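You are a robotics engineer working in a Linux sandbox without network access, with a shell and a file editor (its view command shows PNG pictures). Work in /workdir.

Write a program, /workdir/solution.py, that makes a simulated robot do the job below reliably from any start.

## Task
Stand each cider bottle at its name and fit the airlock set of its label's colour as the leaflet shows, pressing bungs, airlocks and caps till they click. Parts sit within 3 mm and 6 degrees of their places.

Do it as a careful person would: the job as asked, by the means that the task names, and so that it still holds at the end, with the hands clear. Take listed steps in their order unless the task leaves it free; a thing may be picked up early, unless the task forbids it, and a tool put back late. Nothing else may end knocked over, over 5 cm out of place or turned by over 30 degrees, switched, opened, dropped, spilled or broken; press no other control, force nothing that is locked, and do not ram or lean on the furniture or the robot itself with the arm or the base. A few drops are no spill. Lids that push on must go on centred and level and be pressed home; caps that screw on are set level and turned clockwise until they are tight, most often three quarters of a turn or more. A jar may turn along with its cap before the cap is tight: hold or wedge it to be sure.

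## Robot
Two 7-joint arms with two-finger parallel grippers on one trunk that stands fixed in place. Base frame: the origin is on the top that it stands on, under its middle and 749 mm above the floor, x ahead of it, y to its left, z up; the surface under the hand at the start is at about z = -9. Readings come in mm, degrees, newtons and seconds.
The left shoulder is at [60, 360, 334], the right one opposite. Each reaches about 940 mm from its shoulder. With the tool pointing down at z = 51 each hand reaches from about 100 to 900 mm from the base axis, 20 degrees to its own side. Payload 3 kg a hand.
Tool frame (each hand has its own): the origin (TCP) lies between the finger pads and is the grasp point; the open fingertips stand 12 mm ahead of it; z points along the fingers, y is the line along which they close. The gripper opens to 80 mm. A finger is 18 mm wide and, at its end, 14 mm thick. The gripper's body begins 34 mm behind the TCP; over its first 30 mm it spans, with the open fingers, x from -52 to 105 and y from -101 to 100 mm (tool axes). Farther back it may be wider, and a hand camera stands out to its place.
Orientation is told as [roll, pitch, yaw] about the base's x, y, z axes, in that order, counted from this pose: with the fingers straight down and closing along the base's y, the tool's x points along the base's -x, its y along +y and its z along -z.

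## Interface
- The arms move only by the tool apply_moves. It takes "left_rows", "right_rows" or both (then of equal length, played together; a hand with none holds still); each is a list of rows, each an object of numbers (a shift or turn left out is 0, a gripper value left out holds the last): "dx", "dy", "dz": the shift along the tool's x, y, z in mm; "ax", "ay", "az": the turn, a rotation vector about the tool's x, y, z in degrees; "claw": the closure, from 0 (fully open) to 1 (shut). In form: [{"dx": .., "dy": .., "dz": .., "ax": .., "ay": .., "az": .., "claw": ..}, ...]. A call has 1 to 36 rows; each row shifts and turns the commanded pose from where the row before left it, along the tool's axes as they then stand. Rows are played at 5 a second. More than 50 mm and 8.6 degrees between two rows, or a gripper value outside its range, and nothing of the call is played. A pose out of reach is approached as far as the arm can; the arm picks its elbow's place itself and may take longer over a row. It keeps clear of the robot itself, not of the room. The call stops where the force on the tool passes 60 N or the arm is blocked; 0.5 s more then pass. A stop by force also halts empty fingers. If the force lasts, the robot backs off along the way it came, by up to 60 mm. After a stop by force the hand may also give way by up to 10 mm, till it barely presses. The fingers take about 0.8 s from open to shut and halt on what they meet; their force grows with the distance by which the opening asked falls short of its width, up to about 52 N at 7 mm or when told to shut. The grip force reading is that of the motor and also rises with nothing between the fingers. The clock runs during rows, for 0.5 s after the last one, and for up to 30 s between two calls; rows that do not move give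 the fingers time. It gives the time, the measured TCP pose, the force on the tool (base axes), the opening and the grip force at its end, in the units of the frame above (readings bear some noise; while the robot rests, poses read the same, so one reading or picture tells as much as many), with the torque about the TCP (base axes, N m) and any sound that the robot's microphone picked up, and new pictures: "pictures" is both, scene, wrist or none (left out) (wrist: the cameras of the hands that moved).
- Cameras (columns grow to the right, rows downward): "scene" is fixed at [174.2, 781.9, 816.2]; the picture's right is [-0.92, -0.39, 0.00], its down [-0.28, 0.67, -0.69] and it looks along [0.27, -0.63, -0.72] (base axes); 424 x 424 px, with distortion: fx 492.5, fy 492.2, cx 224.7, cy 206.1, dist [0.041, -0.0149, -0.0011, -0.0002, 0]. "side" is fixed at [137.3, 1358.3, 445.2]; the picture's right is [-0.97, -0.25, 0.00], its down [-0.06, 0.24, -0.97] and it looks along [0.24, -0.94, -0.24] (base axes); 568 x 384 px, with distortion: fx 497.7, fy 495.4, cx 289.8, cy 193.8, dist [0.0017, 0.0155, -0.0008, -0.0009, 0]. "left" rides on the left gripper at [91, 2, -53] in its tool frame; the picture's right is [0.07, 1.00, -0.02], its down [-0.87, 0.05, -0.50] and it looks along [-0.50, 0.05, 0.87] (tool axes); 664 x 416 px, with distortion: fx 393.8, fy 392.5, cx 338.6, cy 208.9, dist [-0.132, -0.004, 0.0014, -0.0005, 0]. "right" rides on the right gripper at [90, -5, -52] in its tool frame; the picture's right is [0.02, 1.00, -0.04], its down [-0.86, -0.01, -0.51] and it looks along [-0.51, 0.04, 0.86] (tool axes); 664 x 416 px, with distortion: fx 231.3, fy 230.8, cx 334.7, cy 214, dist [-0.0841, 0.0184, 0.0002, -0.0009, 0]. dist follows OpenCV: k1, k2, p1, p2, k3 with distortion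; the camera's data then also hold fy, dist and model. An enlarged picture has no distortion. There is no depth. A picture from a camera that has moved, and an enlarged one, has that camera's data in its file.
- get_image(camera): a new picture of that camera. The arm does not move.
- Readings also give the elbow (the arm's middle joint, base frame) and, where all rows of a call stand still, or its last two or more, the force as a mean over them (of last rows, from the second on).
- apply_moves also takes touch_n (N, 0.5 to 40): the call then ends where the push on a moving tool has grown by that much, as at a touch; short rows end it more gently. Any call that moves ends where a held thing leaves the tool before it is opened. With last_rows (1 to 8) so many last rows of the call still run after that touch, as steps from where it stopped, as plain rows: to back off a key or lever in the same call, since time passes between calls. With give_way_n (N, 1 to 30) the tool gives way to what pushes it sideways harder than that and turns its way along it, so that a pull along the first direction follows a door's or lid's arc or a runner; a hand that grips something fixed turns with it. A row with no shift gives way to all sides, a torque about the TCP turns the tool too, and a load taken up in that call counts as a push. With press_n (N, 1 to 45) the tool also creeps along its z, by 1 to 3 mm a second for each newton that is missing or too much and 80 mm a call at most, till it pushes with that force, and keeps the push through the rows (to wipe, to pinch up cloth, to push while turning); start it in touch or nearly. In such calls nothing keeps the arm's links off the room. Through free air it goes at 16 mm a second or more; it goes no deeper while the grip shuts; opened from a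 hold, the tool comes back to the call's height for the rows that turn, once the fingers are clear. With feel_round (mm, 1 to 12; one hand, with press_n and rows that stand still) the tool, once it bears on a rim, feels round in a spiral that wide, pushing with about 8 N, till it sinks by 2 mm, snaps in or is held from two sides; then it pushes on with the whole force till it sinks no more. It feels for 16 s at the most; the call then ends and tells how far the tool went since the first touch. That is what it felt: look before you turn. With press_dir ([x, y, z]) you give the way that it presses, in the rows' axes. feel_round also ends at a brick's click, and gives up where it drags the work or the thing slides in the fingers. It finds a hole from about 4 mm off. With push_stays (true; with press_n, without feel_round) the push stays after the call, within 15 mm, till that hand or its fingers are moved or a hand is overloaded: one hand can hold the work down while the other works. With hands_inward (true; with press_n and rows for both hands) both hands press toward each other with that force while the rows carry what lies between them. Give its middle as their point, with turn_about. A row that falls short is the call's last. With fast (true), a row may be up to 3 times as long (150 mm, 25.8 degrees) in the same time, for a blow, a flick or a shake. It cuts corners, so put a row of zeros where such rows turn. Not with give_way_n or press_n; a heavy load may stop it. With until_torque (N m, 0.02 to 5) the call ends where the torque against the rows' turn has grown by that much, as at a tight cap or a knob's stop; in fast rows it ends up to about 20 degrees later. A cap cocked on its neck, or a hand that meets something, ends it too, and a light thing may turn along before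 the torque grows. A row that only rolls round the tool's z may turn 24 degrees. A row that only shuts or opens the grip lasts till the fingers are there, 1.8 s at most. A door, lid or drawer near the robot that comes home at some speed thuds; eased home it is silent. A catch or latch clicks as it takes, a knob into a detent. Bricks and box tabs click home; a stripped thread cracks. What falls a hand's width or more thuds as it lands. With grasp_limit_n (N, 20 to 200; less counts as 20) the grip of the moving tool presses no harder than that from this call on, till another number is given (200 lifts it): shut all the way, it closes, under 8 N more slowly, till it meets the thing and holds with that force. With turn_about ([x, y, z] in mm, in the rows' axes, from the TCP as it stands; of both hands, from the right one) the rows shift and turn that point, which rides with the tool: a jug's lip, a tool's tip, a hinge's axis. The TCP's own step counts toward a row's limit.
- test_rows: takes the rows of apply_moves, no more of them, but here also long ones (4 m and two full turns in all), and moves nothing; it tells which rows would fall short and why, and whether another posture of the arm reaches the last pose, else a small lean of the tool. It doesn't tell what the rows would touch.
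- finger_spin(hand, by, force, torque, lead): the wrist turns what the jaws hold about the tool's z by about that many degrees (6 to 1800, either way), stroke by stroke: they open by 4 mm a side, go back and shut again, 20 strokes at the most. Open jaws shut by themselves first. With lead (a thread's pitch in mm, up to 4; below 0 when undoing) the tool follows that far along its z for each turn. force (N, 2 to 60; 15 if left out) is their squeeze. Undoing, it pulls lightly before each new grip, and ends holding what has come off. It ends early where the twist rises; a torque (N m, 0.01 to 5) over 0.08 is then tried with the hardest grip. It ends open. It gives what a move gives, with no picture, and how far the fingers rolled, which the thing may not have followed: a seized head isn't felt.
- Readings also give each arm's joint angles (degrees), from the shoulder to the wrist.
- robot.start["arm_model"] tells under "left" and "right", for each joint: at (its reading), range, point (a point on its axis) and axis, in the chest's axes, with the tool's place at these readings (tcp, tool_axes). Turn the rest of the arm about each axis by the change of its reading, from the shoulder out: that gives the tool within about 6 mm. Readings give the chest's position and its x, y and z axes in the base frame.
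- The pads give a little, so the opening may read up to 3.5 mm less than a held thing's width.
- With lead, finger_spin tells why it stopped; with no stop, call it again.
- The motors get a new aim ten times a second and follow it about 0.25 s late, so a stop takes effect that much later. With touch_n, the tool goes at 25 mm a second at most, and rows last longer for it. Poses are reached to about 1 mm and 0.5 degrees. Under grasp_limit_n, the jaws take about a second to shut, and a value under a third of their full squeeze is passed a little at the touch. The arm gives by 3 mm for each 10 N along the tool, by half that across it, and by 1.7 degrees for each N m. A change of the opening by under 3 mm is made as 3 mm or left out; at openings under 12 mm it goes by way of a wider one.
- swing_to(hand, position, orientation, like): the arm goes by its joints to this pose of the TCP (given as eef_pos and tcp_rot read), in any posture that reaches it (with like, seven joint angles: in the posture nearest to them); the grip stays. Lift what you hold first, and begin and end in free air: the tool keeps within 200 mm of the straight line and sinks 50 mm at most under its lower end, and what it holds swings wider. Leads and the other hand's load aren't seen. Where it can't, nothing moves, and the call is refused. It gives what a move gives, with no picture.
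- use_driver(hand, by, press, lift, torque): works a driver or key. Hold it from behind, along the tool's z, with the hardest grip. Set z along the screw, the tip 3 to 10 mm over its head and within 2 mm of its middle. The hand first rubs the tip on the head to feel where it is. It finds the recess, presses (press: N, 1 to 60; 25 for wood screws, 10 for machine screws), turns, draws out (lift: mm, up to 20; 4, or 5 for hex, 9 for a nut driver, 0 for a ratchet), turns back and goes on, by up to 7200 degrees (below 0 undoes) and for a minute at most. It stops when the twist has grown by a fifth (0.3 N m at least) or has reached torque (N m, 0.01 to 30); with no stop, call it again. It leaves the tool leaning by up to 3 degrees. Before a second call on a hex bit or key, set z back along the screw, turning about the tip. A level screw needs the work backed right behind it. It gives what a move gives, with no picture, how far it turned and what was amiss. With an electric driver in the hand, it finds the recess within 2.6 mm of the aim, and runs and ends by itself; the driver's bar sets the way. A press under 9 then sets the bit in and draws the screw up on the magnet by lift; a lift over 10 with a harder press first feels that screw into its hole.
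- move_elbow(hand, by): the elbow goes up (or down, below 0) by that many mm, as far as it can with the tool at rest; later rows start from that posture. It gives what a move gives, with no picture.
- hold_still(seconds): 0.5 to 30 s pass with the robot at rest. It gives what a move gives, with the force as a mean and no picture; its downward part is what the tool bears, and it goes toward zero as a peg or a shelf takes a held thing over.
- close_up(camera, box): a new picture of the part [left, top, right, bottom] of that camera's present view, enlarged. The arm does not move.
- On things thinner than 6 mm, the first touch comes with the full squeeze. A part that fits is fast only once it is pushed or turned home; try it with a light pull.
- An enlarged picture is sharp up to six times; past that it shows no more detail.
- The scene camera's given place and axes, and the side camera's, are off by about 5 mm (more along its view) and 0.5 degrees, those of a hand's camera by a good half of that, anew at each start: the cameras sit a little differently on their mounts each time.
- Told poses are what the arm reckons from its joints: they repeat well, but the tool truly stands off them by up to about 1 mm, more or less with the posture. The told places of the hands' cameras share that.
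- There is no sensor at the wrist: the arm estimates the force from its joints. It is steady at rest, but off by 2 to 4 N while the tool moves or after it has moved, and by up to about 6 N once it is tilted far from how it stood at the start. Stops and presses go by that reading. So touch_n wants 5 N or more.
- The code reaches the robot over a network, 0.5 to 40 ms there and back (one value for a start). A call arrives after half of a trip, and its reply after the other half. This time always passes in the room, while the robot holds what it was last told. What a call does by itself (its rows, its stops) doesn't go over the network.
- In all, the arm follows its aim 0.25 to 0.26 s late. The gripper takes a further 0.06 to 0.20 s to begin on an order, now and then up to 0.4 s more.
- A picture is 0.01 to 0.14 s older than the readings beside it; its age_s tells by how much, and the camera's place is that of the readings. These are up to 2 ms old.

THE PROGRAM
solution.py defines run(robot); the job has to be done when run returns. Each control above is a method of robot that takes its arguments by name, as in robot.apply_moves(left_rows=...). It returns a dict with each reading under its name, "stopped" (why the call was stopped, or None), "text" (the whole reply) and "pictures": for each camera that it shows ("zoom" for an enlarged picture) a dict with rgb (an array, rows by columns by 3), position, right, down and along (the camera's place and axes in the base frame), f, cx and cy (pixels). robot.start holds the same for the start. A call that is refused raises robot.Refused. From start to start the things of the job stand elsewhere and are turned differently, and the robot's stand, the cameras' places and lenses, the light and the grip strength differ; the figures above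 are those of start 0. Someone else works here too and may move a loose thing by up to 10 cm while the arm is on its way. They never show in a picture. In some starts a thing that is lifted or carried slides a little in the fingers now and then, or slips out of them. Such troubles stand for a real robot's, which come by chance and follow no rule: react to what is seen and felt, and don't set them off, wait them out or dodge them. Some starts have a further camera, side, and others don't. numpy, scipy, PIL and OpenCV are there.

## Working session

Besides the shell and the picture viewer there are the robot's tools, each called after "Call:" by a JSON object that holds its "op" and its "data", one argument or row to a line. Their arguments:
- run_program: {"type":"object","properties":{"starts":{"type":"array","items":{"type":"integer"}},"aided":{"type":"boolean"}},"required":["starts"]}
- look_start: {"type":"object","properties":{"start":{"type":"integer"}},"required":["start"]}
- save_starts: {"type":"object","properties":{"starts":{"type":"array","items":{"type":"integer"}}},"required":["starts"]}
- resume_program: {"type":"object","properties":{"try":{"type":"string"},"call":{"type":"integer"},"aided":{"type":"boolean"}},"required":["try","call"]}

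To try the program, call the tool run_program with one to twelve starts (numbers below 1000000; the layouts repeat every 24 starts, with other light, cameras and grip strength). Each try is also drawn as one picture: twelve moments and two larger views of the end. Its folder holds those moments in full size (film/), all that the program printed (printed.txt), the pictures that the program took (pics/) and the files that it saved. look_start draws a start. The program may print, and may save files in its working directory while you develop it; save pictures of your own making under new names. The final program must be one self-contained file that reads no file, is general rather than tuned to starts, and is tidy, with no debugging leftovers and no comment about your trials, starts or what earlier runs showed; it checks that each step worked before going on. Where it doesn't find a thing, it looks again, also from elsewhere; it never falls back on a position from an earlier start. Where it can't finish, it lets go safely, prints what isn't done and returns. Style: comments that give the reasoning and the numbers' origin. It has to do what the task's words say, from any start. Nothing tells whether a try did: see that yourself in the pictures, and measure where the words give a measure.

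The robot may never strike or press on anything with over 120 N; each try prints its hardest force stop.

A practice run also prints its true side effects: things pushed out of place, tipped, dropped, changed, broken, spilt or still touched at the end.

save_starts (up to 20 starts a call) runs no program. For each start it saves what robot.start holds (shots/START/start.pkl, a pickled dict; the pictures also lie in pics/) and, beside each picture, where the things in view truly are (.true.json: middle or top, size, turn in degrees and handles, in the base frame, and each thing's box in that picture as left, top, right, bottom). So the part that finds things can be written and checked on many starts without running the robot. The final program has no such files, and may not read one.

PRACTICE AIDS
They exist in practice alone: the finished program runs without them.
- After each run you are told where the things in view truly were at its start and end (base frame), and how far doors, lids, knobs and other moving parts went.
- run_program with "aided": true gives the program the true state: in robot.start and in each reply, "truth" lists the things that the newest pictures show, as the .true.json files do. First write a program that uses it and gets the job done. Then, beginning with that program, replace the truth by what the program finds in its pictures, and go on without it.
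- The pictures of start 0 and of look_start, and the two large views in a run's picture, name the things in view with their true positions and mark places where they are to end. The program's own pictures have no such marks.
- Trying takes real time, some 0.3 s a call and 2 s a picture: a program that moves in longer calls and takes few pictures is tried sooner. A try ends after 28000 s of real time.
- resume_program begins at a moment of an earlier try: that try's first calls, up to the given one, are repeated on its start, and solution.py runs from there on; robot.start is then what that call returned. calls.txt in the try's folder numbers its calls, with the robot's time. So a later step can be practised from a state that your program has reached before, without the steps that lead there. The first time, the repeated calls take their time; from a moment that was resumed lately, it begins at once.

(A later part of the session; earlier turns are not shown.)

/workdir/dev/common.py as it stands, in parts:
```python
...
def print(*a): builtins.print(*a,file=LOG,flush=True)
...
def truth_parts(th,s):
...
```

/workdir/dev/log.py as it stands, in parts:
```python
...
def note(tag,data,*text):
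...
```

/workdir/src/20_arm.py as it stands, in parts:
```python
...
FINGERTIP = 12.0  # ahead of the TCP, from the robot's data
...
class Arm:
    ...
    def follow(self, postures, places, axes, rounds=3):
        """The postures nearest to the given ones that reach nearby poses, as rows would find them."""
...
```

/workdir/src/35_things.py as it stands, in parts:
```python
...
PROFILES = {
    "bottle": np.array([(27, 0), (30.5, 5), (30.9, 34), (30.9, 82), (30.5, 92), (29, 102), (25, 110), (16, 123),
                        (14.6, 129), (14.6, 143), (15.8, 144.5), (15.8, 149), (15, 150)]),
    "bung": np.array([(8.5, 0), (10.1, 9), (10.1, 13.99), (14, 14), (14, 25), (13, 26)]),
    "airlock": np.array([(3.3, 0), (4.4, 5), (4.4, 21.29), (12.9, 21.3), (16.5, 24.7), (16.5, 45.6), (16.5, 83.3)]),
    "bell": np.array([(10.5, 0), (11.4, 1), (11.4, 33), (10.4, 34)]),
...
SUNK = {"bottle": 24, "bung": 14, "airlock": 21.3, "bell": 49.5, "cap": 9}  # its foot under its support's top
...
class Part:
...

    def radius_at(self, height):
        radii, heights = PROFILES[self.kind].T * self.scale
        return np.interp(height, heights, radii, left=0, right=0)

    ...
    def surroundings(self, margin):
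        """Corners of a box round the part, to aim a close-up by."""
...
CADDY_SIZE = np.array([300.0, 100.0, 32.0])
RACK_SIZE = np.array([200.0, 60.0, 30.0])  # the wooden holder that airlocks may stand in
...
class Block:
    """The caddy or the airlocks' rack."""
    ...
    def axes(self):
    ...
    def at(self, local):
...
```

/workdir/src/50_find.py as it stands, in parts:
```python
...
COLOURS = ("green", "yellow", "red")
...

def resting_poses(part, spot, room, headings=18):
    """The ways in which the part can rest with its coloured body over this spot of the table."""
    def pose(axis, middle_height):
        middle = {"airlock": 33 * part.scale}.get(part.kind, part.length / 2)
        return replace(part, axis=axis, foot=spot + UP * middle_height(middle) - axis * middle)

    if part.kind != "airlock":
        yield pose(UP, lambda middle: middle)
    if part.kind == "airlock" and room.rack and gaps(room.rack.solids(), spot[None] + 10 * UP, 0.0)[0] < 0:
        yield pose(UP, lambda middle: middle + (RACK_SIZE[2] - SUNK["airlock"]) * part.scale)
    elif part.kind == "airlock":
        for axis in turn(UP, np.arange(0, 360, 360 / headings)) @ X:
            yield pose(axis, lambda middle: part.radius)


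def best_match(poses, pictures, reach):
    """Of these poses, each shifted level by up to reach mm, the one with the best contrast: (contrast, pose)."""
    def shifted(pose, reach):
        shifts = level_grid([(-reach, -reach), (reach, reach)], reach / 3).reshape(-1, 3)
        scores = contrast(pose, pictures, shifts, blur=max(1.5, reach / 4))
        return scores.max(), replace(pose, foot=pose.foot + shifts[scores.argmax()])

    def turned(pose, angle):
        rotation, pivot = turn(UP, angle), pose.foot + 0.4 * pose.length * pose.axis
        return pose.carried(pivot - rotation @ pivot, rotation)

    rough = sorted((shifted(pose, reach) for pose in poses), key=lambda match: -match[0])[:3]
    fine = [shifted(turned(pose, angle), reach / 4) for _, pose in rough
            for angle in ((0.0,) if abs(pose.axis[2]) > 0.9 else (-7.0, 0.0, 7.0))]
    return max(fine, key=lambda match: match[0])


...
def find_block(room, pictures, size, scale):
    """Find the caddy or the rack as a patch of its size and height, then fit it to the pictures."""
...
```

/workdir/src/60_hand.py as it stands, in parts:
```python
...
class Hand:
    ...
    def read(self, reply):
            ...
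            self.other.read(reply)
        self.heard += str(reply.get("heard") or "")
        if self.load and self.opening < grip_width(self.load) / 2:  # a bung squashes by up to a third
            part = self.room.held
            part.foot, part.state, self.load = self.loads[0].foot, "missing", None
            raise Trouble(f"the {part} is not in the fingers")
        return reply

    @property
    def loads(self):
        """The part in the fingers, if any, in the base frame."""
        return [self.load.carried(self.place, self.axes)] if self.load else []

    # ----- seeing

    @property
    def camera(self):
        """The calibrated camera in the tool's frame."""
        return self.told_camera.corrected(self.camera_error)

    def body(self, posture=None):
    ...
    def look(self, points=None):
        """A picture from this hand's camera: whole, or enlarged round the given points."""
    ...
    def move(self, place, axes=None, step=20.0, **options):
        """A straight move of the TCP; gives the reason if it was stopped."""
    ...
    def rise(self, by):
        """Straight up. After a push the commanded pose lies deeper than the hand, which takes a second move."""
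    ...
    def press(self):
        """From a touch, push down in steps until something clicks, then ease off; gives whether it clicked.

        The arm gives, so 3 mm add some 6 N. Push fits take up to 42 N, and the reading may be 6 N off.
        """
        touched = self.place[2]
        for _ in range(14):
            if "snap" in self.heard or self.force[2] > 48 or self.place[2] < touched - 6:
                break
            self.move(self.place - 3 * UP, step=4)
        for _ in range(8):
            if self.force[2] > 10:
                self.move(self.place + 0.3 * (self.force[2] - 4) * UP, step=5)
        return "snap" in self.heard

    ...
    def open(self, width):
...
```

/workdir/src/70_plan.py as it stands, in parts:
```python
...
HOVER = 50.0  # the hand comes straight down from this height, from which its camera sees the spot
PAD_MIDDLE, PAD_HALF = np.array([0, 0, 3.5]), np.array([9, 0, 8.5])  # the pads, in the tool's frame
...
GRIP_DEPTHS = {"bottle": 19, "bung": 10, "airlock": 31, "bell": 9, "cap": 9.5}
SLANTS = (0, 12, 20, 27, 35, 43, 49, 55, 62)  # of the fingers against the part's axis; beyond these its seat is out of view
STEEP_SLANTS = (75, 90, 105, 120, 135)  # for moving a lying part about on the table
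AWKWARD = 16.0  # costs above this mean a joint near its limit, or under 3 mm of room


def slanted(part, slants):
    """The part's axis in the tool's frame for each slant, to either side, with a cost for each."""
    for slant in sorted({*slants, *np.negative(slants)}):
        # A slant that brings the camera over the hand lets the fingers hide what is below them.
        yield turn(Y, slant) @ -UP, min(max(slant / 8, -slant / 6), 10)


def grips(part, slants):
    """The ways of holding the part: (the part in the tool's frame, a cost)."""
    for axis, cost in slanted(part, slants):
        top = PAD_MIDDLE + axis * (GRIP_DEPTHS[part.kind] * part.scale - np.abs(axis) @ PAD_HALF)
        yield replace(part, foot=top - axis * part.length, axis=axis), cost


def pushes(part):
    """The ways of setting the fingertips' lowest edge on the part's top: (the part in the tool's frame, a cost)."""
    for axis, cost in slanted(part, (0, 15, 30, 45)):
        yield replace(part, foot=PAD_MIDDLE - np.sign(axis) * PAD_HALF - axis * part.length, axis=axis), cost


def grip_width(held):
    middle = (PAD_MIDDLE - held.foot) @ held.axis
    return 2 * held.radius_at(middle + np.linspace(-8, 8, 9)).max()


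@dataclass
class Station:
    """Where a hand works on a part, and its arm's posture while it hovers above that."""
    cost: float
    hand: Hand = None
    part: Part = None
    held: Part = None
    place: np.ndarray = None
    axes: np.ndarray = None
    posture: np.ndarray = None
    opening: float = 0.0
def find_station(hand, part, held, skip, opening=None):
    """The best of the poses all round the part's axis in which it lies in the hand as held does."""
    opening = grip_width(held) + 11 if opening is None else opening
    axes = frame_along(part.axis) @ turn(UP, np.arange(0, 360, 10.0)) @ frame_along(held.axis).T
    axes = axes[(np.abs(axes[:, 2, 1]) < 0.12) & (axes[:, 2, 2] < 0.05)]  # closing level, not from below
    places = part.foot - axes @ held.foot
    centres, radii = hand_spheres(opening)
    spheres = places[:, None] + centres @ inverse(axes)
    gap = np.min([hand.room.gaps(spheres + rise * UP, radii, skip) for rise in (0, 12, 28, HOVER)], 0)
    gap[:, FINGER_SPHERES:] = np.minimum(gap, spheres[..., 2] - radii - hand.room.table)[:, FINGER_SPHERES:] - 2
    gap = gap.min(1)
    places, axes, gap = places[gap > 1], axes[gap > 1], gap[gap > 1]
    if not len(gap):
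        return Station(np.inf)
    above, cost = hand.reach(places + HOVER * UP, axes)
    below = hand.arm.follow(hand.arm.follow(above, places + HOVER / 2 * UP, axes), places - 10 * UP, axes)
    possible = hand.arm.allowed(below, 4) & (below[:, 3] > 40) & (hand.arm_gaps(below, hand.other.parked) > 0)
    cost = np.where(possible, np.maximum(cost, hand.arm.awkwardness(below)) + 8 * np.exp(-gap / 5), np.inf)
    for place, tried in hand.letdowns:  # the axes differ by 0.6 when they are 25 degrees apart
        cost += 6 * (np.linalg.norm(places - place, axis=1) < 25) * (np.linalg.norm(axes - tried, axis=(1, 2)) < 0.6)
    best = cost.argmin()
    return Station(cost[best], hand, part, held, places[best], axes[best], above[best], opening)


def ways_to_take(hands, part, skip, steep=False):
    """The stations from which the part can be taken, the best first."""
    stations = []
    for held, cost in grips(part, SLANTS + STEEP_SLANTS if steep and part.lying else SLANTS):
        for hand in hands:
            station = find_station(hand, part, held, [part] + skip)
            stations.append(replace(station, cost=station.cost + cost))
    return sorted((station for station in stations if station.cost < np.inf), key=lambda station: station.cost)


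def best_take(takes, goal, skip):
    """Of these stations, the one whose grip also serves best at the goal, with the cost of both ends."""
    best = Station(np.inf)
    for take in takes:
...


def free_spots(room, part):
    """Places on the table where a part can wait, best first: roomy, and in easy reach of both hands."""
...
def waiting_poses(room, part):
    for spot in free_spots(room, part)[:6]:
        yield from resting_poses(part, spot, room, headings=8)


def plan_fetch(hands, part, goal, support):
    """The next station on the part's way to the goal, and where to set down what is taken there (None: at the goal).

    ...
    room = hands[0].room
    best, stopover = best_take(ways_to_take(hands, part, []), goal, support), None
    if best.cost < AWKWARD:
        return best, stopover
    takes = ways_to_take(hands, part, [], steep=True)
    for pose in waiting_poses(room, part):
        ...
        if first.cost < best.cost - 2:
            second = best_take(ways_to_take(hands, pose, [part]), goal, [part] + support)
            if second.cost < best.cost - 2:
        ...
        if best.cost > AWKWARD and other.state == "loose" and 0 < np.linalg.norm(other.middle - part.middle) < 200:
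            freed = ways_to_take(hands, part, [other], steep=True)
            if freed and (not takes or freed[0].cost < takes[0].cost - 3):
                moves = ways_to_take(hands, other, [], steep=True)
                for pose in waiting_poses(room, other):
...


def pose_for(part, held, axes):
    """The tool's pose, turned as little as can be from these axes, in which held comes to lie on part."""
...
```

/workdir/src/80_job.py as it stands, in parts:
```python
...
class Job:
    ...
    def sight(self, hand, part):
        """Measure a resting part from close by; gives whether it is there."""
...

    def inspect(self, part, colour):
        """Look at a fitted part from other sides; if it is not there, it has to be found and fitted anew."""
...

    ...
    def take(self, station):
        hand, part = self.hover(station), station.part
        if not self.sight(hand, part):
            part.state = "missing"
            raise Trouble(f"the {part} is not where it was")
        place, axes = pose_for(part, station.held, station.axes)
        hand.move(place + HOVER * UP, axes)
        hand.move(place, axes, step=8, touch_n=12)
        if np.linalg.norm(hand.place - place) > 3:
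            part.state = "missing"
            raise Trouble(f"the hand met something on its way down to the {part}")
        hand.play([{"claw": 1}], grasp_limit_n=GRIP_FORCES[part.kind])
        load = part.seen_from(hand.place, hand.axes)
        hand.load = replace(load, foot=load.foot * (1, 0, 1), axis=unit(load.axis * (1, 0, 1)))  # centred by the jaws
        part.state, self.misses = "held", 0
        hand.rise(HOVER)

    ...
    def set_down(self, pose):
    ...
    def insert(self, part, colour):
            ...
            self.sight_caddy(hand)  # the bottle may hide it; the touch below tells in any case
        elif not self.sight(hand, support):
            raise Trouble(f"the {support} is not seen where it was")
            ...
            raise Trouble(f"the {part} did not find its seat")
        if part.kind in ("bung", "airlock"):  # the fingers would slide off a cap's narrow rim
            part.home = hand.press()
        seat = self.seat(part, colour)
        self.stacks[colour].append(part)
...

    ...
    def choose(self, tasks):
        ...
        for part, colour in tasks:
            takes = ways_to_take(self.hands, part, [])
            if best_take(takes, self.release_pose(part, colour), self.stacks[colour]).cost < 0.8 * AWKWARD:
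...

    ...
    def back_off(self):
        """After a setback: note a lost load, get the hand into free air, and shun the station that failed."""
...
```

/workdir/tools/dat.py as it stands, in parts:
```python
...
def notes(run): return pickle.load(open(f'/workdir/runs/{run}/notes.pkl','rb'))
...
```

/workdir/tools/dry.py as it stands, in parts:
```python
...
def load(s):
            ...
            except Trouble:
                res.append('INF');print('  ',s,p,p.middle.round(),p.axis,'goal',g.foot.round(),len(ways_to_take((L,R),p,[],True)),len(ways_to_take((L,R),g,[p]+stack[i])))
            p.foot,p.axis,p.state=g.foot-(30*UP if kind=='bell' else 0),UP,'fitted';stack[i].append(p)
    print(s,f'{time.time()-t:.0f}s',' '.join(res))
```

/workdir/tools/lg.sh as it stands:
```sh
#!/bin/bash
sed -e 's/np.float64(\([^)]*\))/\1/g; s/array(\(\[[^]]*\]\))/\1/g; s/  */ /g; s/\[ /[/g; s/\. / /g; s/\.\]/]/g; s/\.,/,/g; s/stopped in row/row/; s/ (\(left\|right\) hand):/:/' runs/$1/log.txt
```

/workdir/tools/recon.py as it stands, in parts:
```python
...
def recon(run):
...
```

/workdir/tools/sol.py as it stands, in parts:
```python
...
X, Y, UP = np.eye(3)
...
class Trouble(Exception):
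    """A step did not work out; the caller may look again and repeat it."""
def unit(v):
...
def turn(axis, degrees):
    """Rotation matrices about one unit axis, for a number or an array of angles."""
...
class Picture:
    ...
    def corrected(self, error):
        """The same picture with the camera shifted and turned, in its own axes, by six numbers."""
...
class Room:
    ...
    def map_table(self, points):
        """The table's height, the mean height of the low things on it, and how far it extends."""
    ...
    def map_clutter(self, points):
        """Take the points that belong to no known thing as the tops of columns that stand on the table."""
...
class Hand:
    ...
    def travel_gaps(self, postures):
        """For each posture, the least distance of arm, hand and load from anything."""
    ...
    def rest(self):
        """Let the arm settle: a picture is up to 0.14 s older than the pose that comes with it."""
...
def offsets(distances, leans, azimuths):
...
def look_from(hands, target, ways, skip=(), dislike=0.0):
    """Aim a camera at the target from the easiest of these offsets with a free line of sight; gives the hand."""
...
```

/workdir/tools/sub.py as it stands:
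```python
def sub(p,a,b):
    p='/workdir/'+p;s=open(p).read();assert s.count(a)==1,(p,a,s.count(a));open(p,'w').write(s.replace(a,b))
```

```bash
cd /workdir && cat > /tmp/e.py <<'EOF'
import sys;sys.path.insert(0,'tools')
from sub import sub
s=open('src/70_plan.py').read()
a=s.index('SLANTS = (0');b=s.index('@dataclass\nclass Station')
s=s[:a]+'''SLANTS = (0, 12, 20, 27, 35, 43, 49, 55, 62)  # of the fingers against the part's axis
SIDE_GRIPS = {"bottle": (75, 139), "bung": (20,), "airlock": (38, 70), "bell": (17,), "cap": (6,)}  # from the foot
AWKWARD = 14.0  # costs above this mean a poor view, a joint near its limit, or under 3 mm of room


def slanted(slants):
    """A part's axis in the tool's frame for each slant, to either side, with a cost for each."""
    for slant in sorted({*slants, *np.negative(slants)}):
        # A slant that brings the camera over the hand lets the load hide its seat, so it costs more.
        yield turn(Y, slant) @ -UP, slant / 8 if slant > 0 else -slant / 12 + (slant / 20) ** 2


def final_grips(part):
    """The ways of holding the part by its top, to fit it: (the part in the tool's frame, a cost)."""
    for axis, cost in slanted(SLANTS):
        top = PAD_MIDDLE + axis * (GRIP_DEPTHS[part.kind] * part.scale - np.abs(axis) @ PAD_HALF)
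        yield replace(part, foot=top - axis * part.length, axis=axis), cost


def table_grips(part):
    """The ways of holding the part just to move it about on the table."""
    if not part.lying:
        for held, cost in final_grips(part):
            yield held if part.axis[2] > 0 else held.flipped, cost / 2
        return
    for axis, _ in slanted(range(45, 136, 15)):
        for height in SIDE_GRIPS[part.kind]:
            yield replace(part, foot=PAD_MIDDLE - axis * height * part.scale, axis=axis), 4 * abs(axis[2])
    # What has rolled against something is pinched end to end; an airlock by its cup, just above the stem.
    begin, ahead = (SUNK["airlock"] * part.scale, FINGERTIP + 7) if part.kind == "airlock" else (0, FINGERTIP - 4)
    for axis in (Y, -Y) if part.kind != "bottle" else ():
        yield replace(part, foot=ahead * UP - axis * (begin + part.length) / 2, axis=axis), 6


def grip_width(held):
    if abs(held.axis[1]) > 0.7:
        return 2 * abs(held.top[1])
    middle = (PAD_MIDDLE - held.foot) @ held.axis
    return 2 * held.radius_at((middle + np.linspace(-8, 8, 9)).clip(1, held.length - 1)).max()


'''+s[b:]
a=s.index('def ways_to_take');b=s.index('def best_take')
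s=s[:a]+'''def ways_to_take(hands, part, grips, skip):
    """The stations from which the part can be taken with this family of grips, the best first."""
    stations = []
    for held, cost in grips(part):
        for hand in hands:
            station = find_station(hand, part, held, [part] + skip)
            stations.append(replace(station, cost=station.cost + cost))
    return sorted((station for station in stations if station.cost < np.inf), key=lambda station: station.cost)


'''+s[b:]
s=s.replace("ways_to_take(hands, part, [])","ways_to_take(hands, part, final_grips, [])")
s=s.replace("ways_to_take(hands, pose, [part])","ways_to_take(hands, pose, final_grips, [part])")
s=s.replace("part, [], steep=True)","part, table_grips, [])").replace("part, [other], steep=True)","part, table_grips, [other])").replace("other, [], steep=True)","other, table_grips, [])")
s=s.replace('''    places = part.foot - axes @ held.foot
    centres''','''    places = off_table(part.foot - axes @ held.foot, axes, hand.room)
    centres''')
s=s.replace('''@dataclass
class Station''','''def off_table(places, axes, room):
    """These places of the TCP, raised where the fingertips would come within 1.5 mm of the table."""
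    lowest = places[..., 2] + axes[..., 2, :] @ PAD_MIDDLE - np.abs(axes[..., 2, :]) @ PAD_HALF
    return places + np.multiply.outer(np.maximum(room.table + 1.5 - lowest, 0), UP)


@dataclass
class Station''')
s=s.replace('''    for place, tried in hand.letdowns:''','''    cost += 1 + axes[:, 2, 2]  # other things being equal, from straight above
    for place, tried in hand.letdowns:''')
s=s.replace('''    for spot in free_spots(room, part)[:6]:
        yield from resting_poses(part, spot, room, headings=8)
''','''    """Where and how the part can be set down. One that stands on its head has to be laid down before it can stand."""
    tilt = 90 if part.kind == "airlock" or part.axis[2] < -0.7 else 0
    return [pose for spot in free_spots(room, part)[:6] for pose in resting_poses(part, spot, [tilt], headings=8)]
''')
open('src/70_plan.py','w').write(s)
sub('src/35_things.py','''    def radius_at(self''','''    @property
    def flipped(self):
        return replace(self, foot=self.top, axis=-self.axis)

    def radius_at(self''')
s=open('src/50_find.py').read()
a=s.index('def resting_poses');b=s.index('def best_match')
s=s[:a]+'''def resting_poses(part, spot, tilts, headings=18):
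    """The part resting at these tilts, with the middle of its coloured body over a spot of a level surface."""
    radii, heights = PROFILES[part.kind].T * part.scale
    middle = {"airlock": 33, "bottle": 55}.get(part.kind, PROFILES[part.kind][-1, 1] / 2) * part.scale
    for leaning in turn(Y, np.array(tilts, float)) @ UP:
        lowest = np.min((heights - middle) * leaning[2] - radii * leaning[0])
        for axis in turn(UP, np.arange(0, 360, 360 / headings if leaning[0] > 0.1 else 360.0)) @ leaning:
            yield replace(part, axis=axis, foot=spot - lowest * UP - axis * middle)


'''+s[b:]
open('src/50_find.py','w').write(s)
s=open('src/80_job.py').read()
s=s.replace("ways_to_take(self.hands, part, [])","ways_to_take(self.hands, part, final_grips, [])")
s=s.replace('''        place, axes = pose_for(part, station.held, station.axes)
        hand.move(place + HOVER * UP, axes)
        hand.move(place, axes, step=8, touch_n=12)
        if np.linalg.norm(hand.place - place) > 3:
            part.state = "missing"
            raise Trouble(f"the hand met something on its way down to the {part}")
''','''        place, axes = pose_for(part, station.held, station.axes)
        place = off_table(place, axes, self.room)
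        hand.move(place + HOVER * UP, axes)
        touched = hand.move(place, axes, step=8, touch_n=12)
        if np.linalg.norm(hand.place - place) > 3:
            part.state = "missing" if touched else "loose"
            raise Trouble(f"the hand did not get down to the {part}")
''')
s=s.replace('''        hand.load = replace(load, foot=load.foot * (1, 0, 1), axis=unit(load.axis * (1, 0, 1)))  # centred by the jaws
''','''        hand.load = replace(load, foot=np.where(Y, station.held.foot, load.foot),  # centred by the jaws
                            axis=unit(np.where(Y, station.held.axis, load.axis)))
''')
s=s.replace('''        if part.kind in ("bung", "airlock"):  # the fingers would slide off a cap's narrow rim
            part.home = hand.press()
''','')
open('src/80_job.py','w').write(s)
sub('src/60_hand.py','''        touched = self.place[2]
        for _ in range(14):
            if "snap" in self.heard or self.force[2] > 48 or self.place[2] < touched - 6:
                break
            self.move(self.place - 3 * UP, step=4)
''','''        touched, unloaded = self.place[2], self.force
        for _ in range(16):
            if "snap" in self.heard or self.force[2] > 50 or self.place[2] < touched - 8:
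                break
            aside = 0.1 * (self.force - unloaded) * (1, 1, 0)  # a slanted hand drifts under load: yield to that
            self.move(self.place + aside - (3 if self.force[2] < 30 else 2) * UP, step=5)
''')
sub('tools/dry.py','ways_to_take((L,R),p,[],True)','ways_to_take((L,R),p,table_grips,[])')
sub('tools/dry.py','ways_to_take((L,R),g,[p]+stack[i])','ways_to_take((L,R),g,final_grips,[p]+stack[i])')
EOF
python3 /tmp/e.py
cat > dev/restore.py <<'EOF'
def unpack(d):
    d=dict(d);d['rgb']=cv2.imdecode(d['rgb'],1);d['hidden']=cv2.imdecode(d['hidden'],0)>0;return Picture(**d)
def big(x):
    if isinstance(x,(tuple,list)):
        if len(x)==2 and isinstance(x[0],str):
            if x[0]=='Picture': return unpack(x[1])
            if x[0]=='Part': return Part(**{k:v for k,v in x[1].items() if k in Part.__dataclass_fields__})
            if x[0]=='Block': return Block(**{**x[1],'size':CADDY_SIZE if x[1]['size'][0]>250 else RACK_SIZE})
        return [big(v) for v in x]
    return x
def restore(robot,src):
    fresh='pictures' in robot.start and 'left' in robot.start['pictures']
    if not fresh: robot.start["pictures"]={n:robot.get_image(camera=n)["pictures"][n] for n in("left","right")}
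    J=Job(robot);room=J.room
    if fresh:
        for h in J.hands: h.rise(420-h.place[2])
    N=pickle.load(open(f'/workdir/runs/{src}/notes.pkl','rb'));d={t:x for t,x,tr in N[::-1]}
    points,views=big(d['survey']);points=points.astype(float);caddy,errors,near=big(d['calibrated'])
    room.map_table(points);room.caddy=caddy;room.table=caddy.at(-CADDY_SIZE*UP)[2]
    room.rack,ag=find_block(room,[p.corrected(errors[n]) for n,p in views],RACK_SIZE,caddy.scale)
    room.parts=big(d['found']);room.map_clutter(points)
    for h,e in zip(J.hands,errors): h.camera_error=e
    return J
EOF
cat > dev/exp3.py <<'EOF'
def _run(robot):
    c=[t for t in robot.start['truth'] if 'caddy' in t['name']][0]['centre']
    src={336:'020_start0',394:'020_start7',222:'020_start19'}[int(round(c[0]))]
    J=restore(robot,src);room=J.room
    def shoot(p,tag):
        az0=np.degrees(np.arctan2(p.axis[1],p.axis[0])) if p.lying else 0
        for az in (0,180,90):
            try:
                h=look_from(J.hands,p.middle,offsets((220,320),(35,50),az0+az+np.arange(-30,31,15)),[p])
                note(tag,(h.look(p.surroundings(12)),p),str(p),az)
            except Trouble as e: print('T',e)
    col={'020_start0':'green','020_start7':'yellow','020_start19':'red'}[src]
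    for kind in('bell','bung','cap'):
        p=min([p for p in room.parts if p.kind==kind and p.colour in(col,'white')],key=lambda p:-p.foot[0])
        shoot(p,'upright')
        for tilt in(90,180):
          try:
            takes=ways_to_take(J.hands,p,table_grips,[])
            st,pose=min(((best_take(takes,q,[]),q) for sp in free_spots(room,p)[:2] for q in resting_poses(p,sp,[tilt],8)),key=lambda x:x[0].cost)
            note('plan',None,str(p),st.hand.name,round(st.cost,1),st.held.axis.round(2),pose.middle)
            J.take(st);J.set_down(pose);shoot(p,f'tilt{tilt}')
          except Exception as e: print('Setback x: ',repr(e));J.back_off();break
EOF
python3 tools/build.py dev/common.py dev/log.py dev/restore.py dev/exp3.py
cat > /tmp/w.py <<'EOF'
import sys;sys.path.insert(0,'tools')
from recon import *
for r in sys.argv[1:]:
    room,L,R,views,N=recon(r);C=room.caddy
    st={}
    for p in room.parts:
        if p.kind in('bottle','bung'):
            i=COLOURS.index(p.colour);p.foot=C.at(((i-1)*100,0,-24 if p.kind=='bottle' else 112));p.state='fitted';st.setdefault(p.colour,[]).append(p)
    for p in room.parts:
        if p.kind=='airlock':
            t=time.time();g=replace(p,foot=st[p.colour][1].top-21*UP,axis=UP)
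            try:
                s,so=plan_fetch((L,R),p,g,st[p.colour]);print(r,p,s.part,s.hand.name,round(s.cost,1),s.held.axis,so and so.middle,f'{time.time()-t:.0f}s')
            except Trouble as e: print(r,p,e)
EOF
python3 /tmp/w.py 020_start0 020_start1 020_start12
```

```text
020_start0 green airlock green airlock left 10.0 [-0.88  0.   -0.47] None 0s
020_start0 yellow airlock yellow airlock right 7.6 [-1.  0. -0.] [488.55  40.     7.41] 8s
020_start0 red airlock red airlock left 7.5 [-1.  0. -0.] [488.55  80.     7.41] 9s
020_start1 green airlock green airlock right 8.6 [ 1.  0. -0.] [408.48   0.    14.71] 7s
020_start1 yellow airlock yellow airlock right 7.9 [-0. -1. -0.] [445.99 125.99  14.71] 4s
020_start1 red airlock red airlock right 9.9 [-0.88  0.   -0.47] None 0s
020_start12 green airlock green airlock right 7.6 [-0.75  0.   -0.66] None 0s
020_start12 yellow airlock yellow airlock right 3.8 [ 0.21  0.   -0.98] None 1s
020_start12 red airlock red airlock right 10.3 [-0. -1. -0.] [408.17  80.    12.31] 1s
```

Call:
{"op": "run_program", "data": {
  "starts": [0,7,19],
  "aided": true
}}

```text
start 0: the program ran to its end; ended at 118 s after 82 calls; force stops 0; side effects: none; picture: runs/021_start0/film.png
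truly, at the start (base frame, mm): bottle caddy middle [336.0, 257.0, 7.0], turned -106.0 degrees; apple cider bottle middle [408.0, 469.0, 65.0], turned 79.0 degrees; airlock bell middle [467.0, 183.0, 8.0], turned 66.0 degrees; pear cider bottle middle [507.0, 369.0, 65.0], turned 163.0 degrees; airlock bell middle [315.0, -4.0, 8.0], turned 6.0 degrees; cherry cider bottle middle [513.0, 473.0, 65.0], turned 155.0 degrees; airlock bell middle [462.0, -268.0, 8.0], turned 161.0 degrees; green bung middle [341.0, 48.0, 4.0], turned 72.0 degrees; green airlock middle [336.0, -245.0, 7.0], turned -36.0 degrees; green airlock cap middle [160.0, -167.0, -3.0], turned 158.0 degrees; yellow bung middle [161.0, 100.0, 4.0], turned 27.0 degrees; yellow airlock middle [479.0, -20.0, 7.0], turned -22.0 degrees; yellow airlock cap middle [261.0, 60.0, -3.0], turned 117.0 degrees; red bung middle [394.0, 45.0, 4.0], turned -124.0 degrees; red airlock middle [494.0, -166.0, 7.0], turned 88.0 degrees; red airlock cap middle [334.0, -314.0, -3.0], turned -109.0 degrees
truly, at the end (base frame, mm): bottle caddy middle [336.0, 257.0, 7.0], turned -106.0 degrees; apple cider bottle middle [408.0, 469.0, 65.0], turned 79.0 degrees; airlock bell middle [477.0, 121.0, 2.0], turned -45.0 degrees; pear cider bottle middle [507.0, 369.0, 65.0], turned 163.0 degrees; airlock bell middle [315.0, -4.0, 8.0], turned 6.0 degrees; cherry cider bottle middle [513.0, 473.0, 65.0], turned 155.0 degrees; airlock bell middle [462.0, -268.0, 8.0], turned 161.0 degrees; green bung middle [522.0, 196.0, 4.0], turned -45.0 degrees; green airlock middle [336.0, -245.0, 7.0], turned -36.0 degrees; green airlock cap middle [160.0, -167.0, -3.0], turned 158.0 degrees; yellow bung middle [161.0, 100.0,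 4.0], turned 27.0 degrees; yellow airlock middle [479.0, -20.0, 7.0], turned -22.0 degrees; yellow airlock cap middle [261.0, 60.0, -3.0], turned 117.0 degrees; red bung middle [394.0, 45.0, 4.0], turned -124.0 degrees; red airlock middle [494.0, -166.0, 7.0], turned 88.0 degrees; red airlock cap middle [334.0, -314.0, -3.0], turned -109.0 degrees

start 7: the program ran to its end; ended at 97 s after 63 calls; force stops 0; side effects: none; picture: runs/021_start7/film.png
truly, at the start (base frame, mm): bottle caddy middle [394.0, 66.0, 9.0], turned -4.0 degrees; apple cider bottle middle [347.0, 509.0, 63.0], turned -34.0 degrees; airlock bell middle [316.0, -18.0, 10.0], turned 98.0 degrees; pear cider bottle middle [420.0, 384.0, 63.0], turned 37.0 degrees; airlock bell middle [409.0, -13.0, 10.0], turned 18.0 degrees; cherry cider bottle middle [149.0, 261.0, 63.0], turned 4.0 degrees; airlock bell middle [148.0, 68.0, 10.0], turned -132.0 degrees; green bung middle [442.0, 256.0, 6.0], turned 98.0 degrees; green airlock middle [375.0, -331.0, 9.0], turned -46.0 degrees; green airlock cap middle [163.0, -256.0, -1.0], turned -173.0 degrees; yellow bung middle [240.0, -122.0, 6.0], turned 90.0 degrees; yellow airlock middle [358.0, -77.0, 9.0], turned -82.0 degrees; yellow airlock cap middle [294.0, -240.0, -1.0], turned 21.0 degrees; red bung middle [122.0, -25.0, 6.0], turned -43.0 degrees; red airlock middle [507.0, -108.0, 9.0], turned 95.0 degrees; red airlock cap middle [102.0, -195.0, -1.0], turned -170.0 degrees
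truly, at the end (base frame, mm): bottle caddy middle [394.0, 66.0, 9.0], turned -4.0 degrees; apple cider bottle middle [347.0, 509.0, 63.0], turned -34.0 degrees; airlock bell middle [316.0, -18.0, 10.0], turned 98.0 degrees; pear cider bottle middle [420.0, 384.0, 63.0], turned 37.0 degrees; airlock bell middle [558.0, -199.0, 4.0], turned 0.0 degrees; cherry cider bottle middle [149.0, 261.0, 63.0], turned 4.0 degrees; airlock bell middle [148.0, 68.0, 10.0], turned -132.0 degrees; green bung middle [442.0, 256.0, 6.0], turned 98.0 degrees; green airlock middle [375.0, -331.0, 9.0], turned -46.0 degrees; green airlock cap middle [163.0, -256.0, -1.0], turned -173.0 degrees; yellow bung middle [240.0, -122.0, 6.0], turned 90.0 degrees; yellow airlock middle [358.0, -77.0, 9.0], turned -82.0 degrees; yellow airlock cap middle [294.0, -240.0, -1.0], turned 21.0 degrees; red bung middle [122.0, -25.0, 6.0], turned -43.0 degrees; red airlock middle [507.0, -108.0, 9.0], turned 95.0 degrees; red airlock cap middle [102.0, -195.0, -1.0], turned -170.0 degrees

start 19: the program ran to its end; ended at 70 s after 47 calls; force stops 0; side effects: al cherry bell is still touched; picture: runs/021_start19/film.png
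truly, at the start (base frame, mm): bottle caddy middle [222.0, 122.0, 9.0], turned 76.0 degrees; apple cider bottle middle [246.0, 387.0, 68.0], turned -155.0 degrees; airlock bell middle [123.0, -174.0, 10.0], turned 176.0 degrees; pear cider bottle middle [401.0, 306.0, 68.0], turned 170.0 degrees; airlock bell middle [436.0, 363.0, 10.0], turned 67.0 degrees; cherry cider bottle middle [302.0, 504.0, 68.0], turned -136.0 degrees; airlock bell middle [486.0, 418.0, 10.0], turned 144.0 degrees; green bung middle [318.0, 125.0, 7.0], turned -86.0 degrees; green airlock middle [344.0, -221.0, 10.0], turned -170.0 degrees; green airlock cap middle [117.0, -242.0, 0.0], turned 64.0 degrees; yellow bung middle [109.0, -38.0, 7.0], turned 74.0 degrees; yellow airlock middle [479.0, -17.0, 43.0], turned 135.0 degrees; yellow airlock cap middle [210.0, -186.0, 0.0], turned 137.0 degrees; red bung middle [257.0, -83.0, 7.0], turned -25.0 degrees; red airlock middle [371.0, -53.0, 10.0], turned 77.0 degrees; red airlock cap middle [388.0, -285.0, 0.0], turned 129.0 degrees
truly, at the end (base frame, mm): bottle caddy middle [222.0, 122.0, 9.0], turned 76.0 degrees; apple cider bottle middle [246.0, 387.0, 68.0], turned -155.0 degrees; airlock bell middle [123.0, -174.0, 10.0], turned 176.0 degrees; pear cider bottle middle [401.0, 306.0, 68.0], turned 170.0 degrees; airlock bell middle [436.0, 363.0, 10.0], turned 67.0 degrees; cherry cider bottle middle [302.0, 504.0, 68.0], turned -136.0 degrees; airlock bell middle [356.0, -208.0, 192.0], turned -16.0 degrees; green bung middle [318.0, 125.0, 7.0], turned -86.0 degrees; green airlock middle [344.0, -221.0, 10.0], turned -170.0 degrees; green airlock cap middle [117.0, -242.0, 0.0], turned 64.0 degrees; yellow bung middle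 [109.0, -38.0, 7.0], turned 74.0 degrees; yellow airlock middle [479.0, -17.0, 43.0], turned 135.0 degrees; yellow airlock cap middle [210.0, -186.0, 0.0], turned 137.0 degrees; red bung middle [257.0, -83.0, 7.0], turned -25.0 degrees; red airlock middle [371.0, -53.0, 10.0], turned 77.0 degrees; red airlock cap middle [388.0, -285.0, 0.0], turned 129.0 degrees
```

```bash
cd /workdir && for s in 0 7 19; do echo "= $s"; tools/lg.sh 021_start$s | grep -E "plan|Setback|measure|load|left the|^T|no way" | cut -c1-125; done
```

```text
= 0
#4 plan white bell left 14.6 [0.9 0 -0.5] [480 120 2.4] 
#5 measure white bell [0.2 -0 0 ] 0.97 1.0 | err [0.2 -0 -0.1] prior [0 0 -0.1] tilt 0
#6 load white bell [0.8 -0 -0.6] 0.3 0.96 | err [0.8 0.2 0.7] prior [0.1 -0.5 0.5] tilt 0
Setback x: AttributeError("'NoneType' object has no attribute 'name'")
#13 plan green bung left 18.8 [0.9 0 -0.5] [520 200 4.9] 
#14 measure green bung [0.8 -0.4 -0 ] 0.97 1.0 | err [-0.2 -0.4 -0.1] prior [-1 0 -0.1] tilt 0
#15 load green bung [0.8 -0.3 -0.8] 0.9 0.96 | err [0.3 0.8 0.5] prior [-0.2 -0.2 0.2] tilt 0
Setback x: AttributeError("'NoneType' object has no attribute 'name'")
Setback x: AttributeError("'NoneType' object has no attribute 'name'")
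= 7
#4 plan white bell left 20.4 [0.9 0 -0.5] [560 -200 4.3] 
#5 measure white bell [0.3 0.1 0 ] 0.99 1.0 | err [0.3 0.1 -0.5] prior [0 0 -0.6] tilt 0
#6 load white bell [-0.1 0.3 0.5] 0.1 0.98 | err [0.5 -0.4 -0 ] prior [0.2 -0.1 0.4] tilt -0
Setback x: AttributeError("'NoneType' object has no attribute 'name'")
Setback x: AttributeError("'NoneType' object has no attribute 'name'")
Setback x: AttributeError("'NoneType' object has no attribute 'name'")
= 19
#4 plan white bell left 17.3 [0.9 0 -0.5] [440 120 4.9] 
#5 measure white bell [-1.5 -0.3 0 ] 0.99 1.0 | err [-0.5 0.7 0.5] prior [1 1 0.4] tilt 0
Setback x: Trouble('the hand has no room there')
#9 plan red bung left 22.1 [0.9 0 -0.5] [440 120 7.5] 
#10 measure red bung [0 2.2 0 ] 0.9 0.0 | err [-1 2.2 -0.5] prior [-1 0 -0.5] tilt 0
Setback x: Trouble('the red bung is not where it was')
Setback x: AttributeError("'NoneType' object has no attribute 'name'")
```

```bash
cd /workdir && cat > /tmp/e.py <<'EOF'
import sys;sys.path.insert(0,'tools')
from sub import sub
sub('src/70_plan.py','''    places, axes, gap = places[gap > 1], axes[gap > 1], gap[gap > 1]
''','''    roomy = gap > (-1 if hand.load else 1)  # a grip comes out a little other than planned
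    places, axes, gap = places[roomy], axes[roomy], gap[roomy]
''')
sub('src/70_plan.py','''    """Where and how the part can be set down. One that stands on its head has to be laid down before it can stand."""
    tilt = 90 if part.kind == "airlock" or part.axis[2] < -0.7 else 0
    return [pose for spot in free_spots(room, part)[:6] for pose in resting_poses(part, spot, [tilt], headings=8)]
''','''    """Where and how the part can be set down."""
    tilt, lift = 90 * (part.lying or part.kind == "airlock"), 0
    if part.axis[2] < -0.7:  # on its head: so near the table the hand can turn it just past its balance
        tilt, lift = 90 if part.kind == "cap" else 115, 6
    return [pose for spot in free_spots(room, part)[:6] for pose in resting_poses(part, spot + lift * UP, [tilt], 8)]
''')
sub('src/80_job.py','''    def inspect(self''','''    def sight_below(self, hand, part):
        """Sight while hovering. With the camera right over the fingers they are in the way, so the hand draws back."""
        place, back = hand.place, hand.place - 45 * hand.axes[:, 2]
        if hand.axes[2, 0] < 0.55 or hand.travel_gaps(hand.arm.follow(hand.posture[None], back, hand.axes))[0] < 10:
            return self.sight(hand, part)
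        hand.move(back)
        hand.rest()
        there = self.sight(hand, part)
        hand.move(place)
        return there

    def inspect(self''')
sub('src/80_job.py','''station.part
        if not self.sight(hand, part):''','''station.part
        if not self.sight_below(hand, part):''')
sub('src/80_job.py','elif not self.sight(hand, support):','elif not self.sight_below(hand, support):')
sub('src/80_job.py','''        if not self.sight(hand, part):
            self.inspect''','''        if not self.sight_below(hand, part):
            self.inspect''')
sub('dev/exp3.py','for tilt in(90,180):',"for tilt,end in zip({'bell':(65,160),'bung':(60,145),'cap':(90,135)}[kind],(90,180)):")
sub('dev/exp3.py','resting_poses(p,sp,[tilt],8)','resting_poses(p,sp+6*UP,[tilt],8)')
sub('dev/exp3.py',"J.take(st);J.set_down(pose);shoot(p,f'tilt{tilt}')","""J.take(st);J.set_down(pose);robot.hold_still(seconds=3);robot.get_image(camera='scene')
            tr=truth_parts(STATE['truth'],p.scale);st.hand.look();tr+=truth_parts(STATE['truth'],p.scale)
            q=min([q for q in tr if str(q)==str(p)],key=lambda q:np.linalg.norm(q.middle-p.middle));p.foot,p.axis=q.foot,q.axis;print('T now',q.middle,q.axis.round(2).tolist())
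            shoot(p,f'tilt{end}')""")
EOF
python3 /tmp/e.py; python3 tools/build.py dev/common.py dev/log.py dev/restore.py dev/exp3.py
```

```text
(no output)
```

Call:
{"op": "run_program", "data": {
  "starts": [0,19],
  "aided": true
}}

```text
start 0: the program ran to its end; ended at 156 s after 101 calls; force stops 0; side effects: none; picture: runs/022_start0/film.png
truly, at the start (base frame, mm): bottle caddy middle [336.0, 257.0, 7.0], turned -106.0 degrees; apple cider bottle middle [408.0, 469.0, 65.0], turned 79.0 degrees; airlock bell middle [467.0, 183.0, 8.0], turned 66.0 degrees; pear cider bottle middle [507.0, 369.0, 65.0], turned 163.0 degrees; airlock bell middle [315.0, -4.0, 8.0], turned 6.0 degrees; cherry cider bottle middle [513.0, 473.0, 65.0], turned 155.0 degrees; airlock bell middle [462.0, -268.0, 8.0], turned 161.0 degrees; green bung middle [341.0, 48.0, 4.0], turned 72.0 degrees; green airlock middle [336.0, -245.0, 7.0], turned -36.0 degrees; green airlock cap middle [160.0, -167.0, -3.0], turned 158.0 degrees; yellow bung middle [161.0, 100.0, 4.0], turned 27.0 degrees; yellow airlock middle [479.0, -20.0, 7.0], turned -22.0 degrees; yellow airlock cap middle [261.0, 60.0, -3.0], turned 117.0 degrees; red bung middle [394.0, 45.0, 4.0], turned -124.0 degrees; red airlock middle [494.0, -166.0, 7.0], turned 88.0 degrees; red airlock cap middle [334.0, -314.0, -3.0], turned -109.0 degrees
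truly, at the end (base frame, mm): bottle caddy middle [336.0, 257.0, 7.0], turned -106.0 degrees; apple cider bottle middle [408.0, 469.0, 65.0], turned 79.0 degrees; airlock bell middle [477.0, 128.0, 2.0], turned -89.0 degrees; pear cider bottle middle [507.0, 369.0, 65.0], turned 163.0 degrees; airlock bell middle [315.0, -4.0, 8.0], turned 6.0 degrees; cherry cider bottle middle [513.0, 473.0, 65.0], turned 155.0 degrees; airlock bell middle [462.0, -268.0, 8.0], turned 161.0 degrees; green bung middle [500.0, 34.0, 3.0], turned 150.0 degrees; green airlock middle [336.0, -245.0, 7.0], turned -36.0 degrees; green airlock cap middle [160.0, -167.0, -3.0], turned 158.0 degrees; yellow bung middle [161.0, 100.0, 4.0], turned 27.0 degrees; yellow airlock middle [479.0, -20.0, 7.0], turned -22.0 degrees; yellow airlock cap middle [261.0, 60.0, -3.0], turned 117.0 degrees; red bung middle [394.0, 45.0, 4.0], turned -124.0 degrees; red airlock middle [494.0, -166.0, 7.0], turned 88.0 degrees; red airlock cap middle [334.0, -314.0, -3.0], turned -109.0 degrees

start 19: the program ran to its end; ended at 150 s after 107 calls; force stops 0; side effects: none; picture: runs/022_start19/film.png
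truly, at the start (base frame, mm): bottle caddy middle [222.0, 122.0, 9.0], turned 76.0 degrees; apple cider bottle middle [246.0, 387.0, 68.0], turned -155.0 degrees; airlock bell middle [123.0, -174.0, 10.0], turned 176.0 degrees; pear cider bottle middle [401.0, 306.0, 68.0], turned 170.0 degrees; airlock bell middle [436.0, 363.0, 10.0], turned 67.0 degrees; cherry cider bottle middle [302.0, 504.0, 68.0], turned -136.0 degrees; airlock bell middle [486.0, 418.0, 10.0], turned 144.0 degrees; green bung middle [318.0, 125.0, 7.0], turned -86.0 degrees; green airlock middle [344.0, -221.0, 10.0], turned -170.0 degrees; green airlock cap middle [117.0, -242.0, 0.0], turned 64.0 degrees; yellow bung middle [109.0, -38.0, 7.0], turned 74.0 degrees; yellow airlock middle [479.0, -17.0, 43.0], turned 135.0 degrees; yellow airlock cap middle [210.0, -186.0, 0.0], turned 137.0 degrees; red bung middle [257.0, -83.0, 7.0], turned -25.0 degrees; red airlock middle [371.0, -53.0, 10.0], turned 77.0 degrees; red airlock cap middle [388.0, -285.0, 0.0], turned 129.0 degrees
truly, at the end (base frame, mm): bottle caddy middle [222.0, 122.0, 9.0], turned 76.0 degrees; apple cider bottle middle [246.0, 387.0, 68.0], turned -155.0 degrees; airlock bell middle [123.0, -174.0, 10.0], turned 176.0 degrees; pear cider bottle middle [401.0, 306.0, 68.0], turned 170.0 degrees; airlock bell middle [436.0, 363.0, 10.0], turned 67.0 degrees; cherry cider bottle middle [302.0, 504.0, 68.0], turned -136.0 degrees; airlock bell middle [427.0, 133.0, 5.0], turned -40.0 degrees; green bung middle [318.0, 125.0, 7.0], turned -86.0 degrees; green airlock middle [344.0, -221.0, 10.0], turned -170.0 degrees; green airlock cap middle [117.0, -242.0, 0.0], turned 64.0 degrees; yellow bung middle [109.0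, -38.0, 7.0], turned 74.0 degrees; yellow airlock middle [479.0, -17.0, 43.0], turned 135.0 degrees; yellow airlock cap middle [210.0, -186.0, 0.0], turned 137.0 degrees; red bung middle [452.0, 118.0, 6.0], turned -61.0 degrees; red airlock middle [371.0, -53.0, 10.0], turned 77.0 degrees; red airlock cap middle [388.0, -285.0, 0.0], turned 129.0 degrees
```

```bash
cd /workdir && for s in 0 19; do echo "= $s"; tools/lg.sh 022_start$s | grep -E "plan|Setback|left the|^T|no way" | cut -c1-125; done
```

```text
= 0
#4 plan white bell left 2.0 [-0.3 0 -0.9] [480 120 14] 
T now [478 124 2] [-0.0, 1.0, 0.0]
#10 plan white bell left 5.3 [0.7 0 0.7] [480 120 16.4] 
Setback x: Trouble('the white bell is not where it was')
#15 plan green bung right 2.3 [-0.2 0 -1 ] [480 120 10.8] 
T now [500 34 3] [0.81, -0.47, 0.36]
Setback x: AttributeError("'NoneType' object has no attribute 'name'")
Setback x: AttributeError("'NoneType' object has no attribute 'name'")
= 19
#4 plan white bell left 3.5 [-0.3 0 -0.9] [440 120 16.5] 
T now [441 125 5] [-0.72, 0.69, 0.02]
#10 plan white bell right 4.5 [-1 0 0.3] [440 120 18.9] 
Setback x: Trouble('the white bell is not where it was')
#15 plan red bung left 2.1 [-0.2 0 -1 ] [440 120 13.4] 
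T now [452 118 6] [-0.45, 0.82, 0.36]
Setback x: AttributeError("'NoneType' object has no attribute 'name'")
Setback x: AttributeError("'NoneType' object has no attribute 'name'")
```

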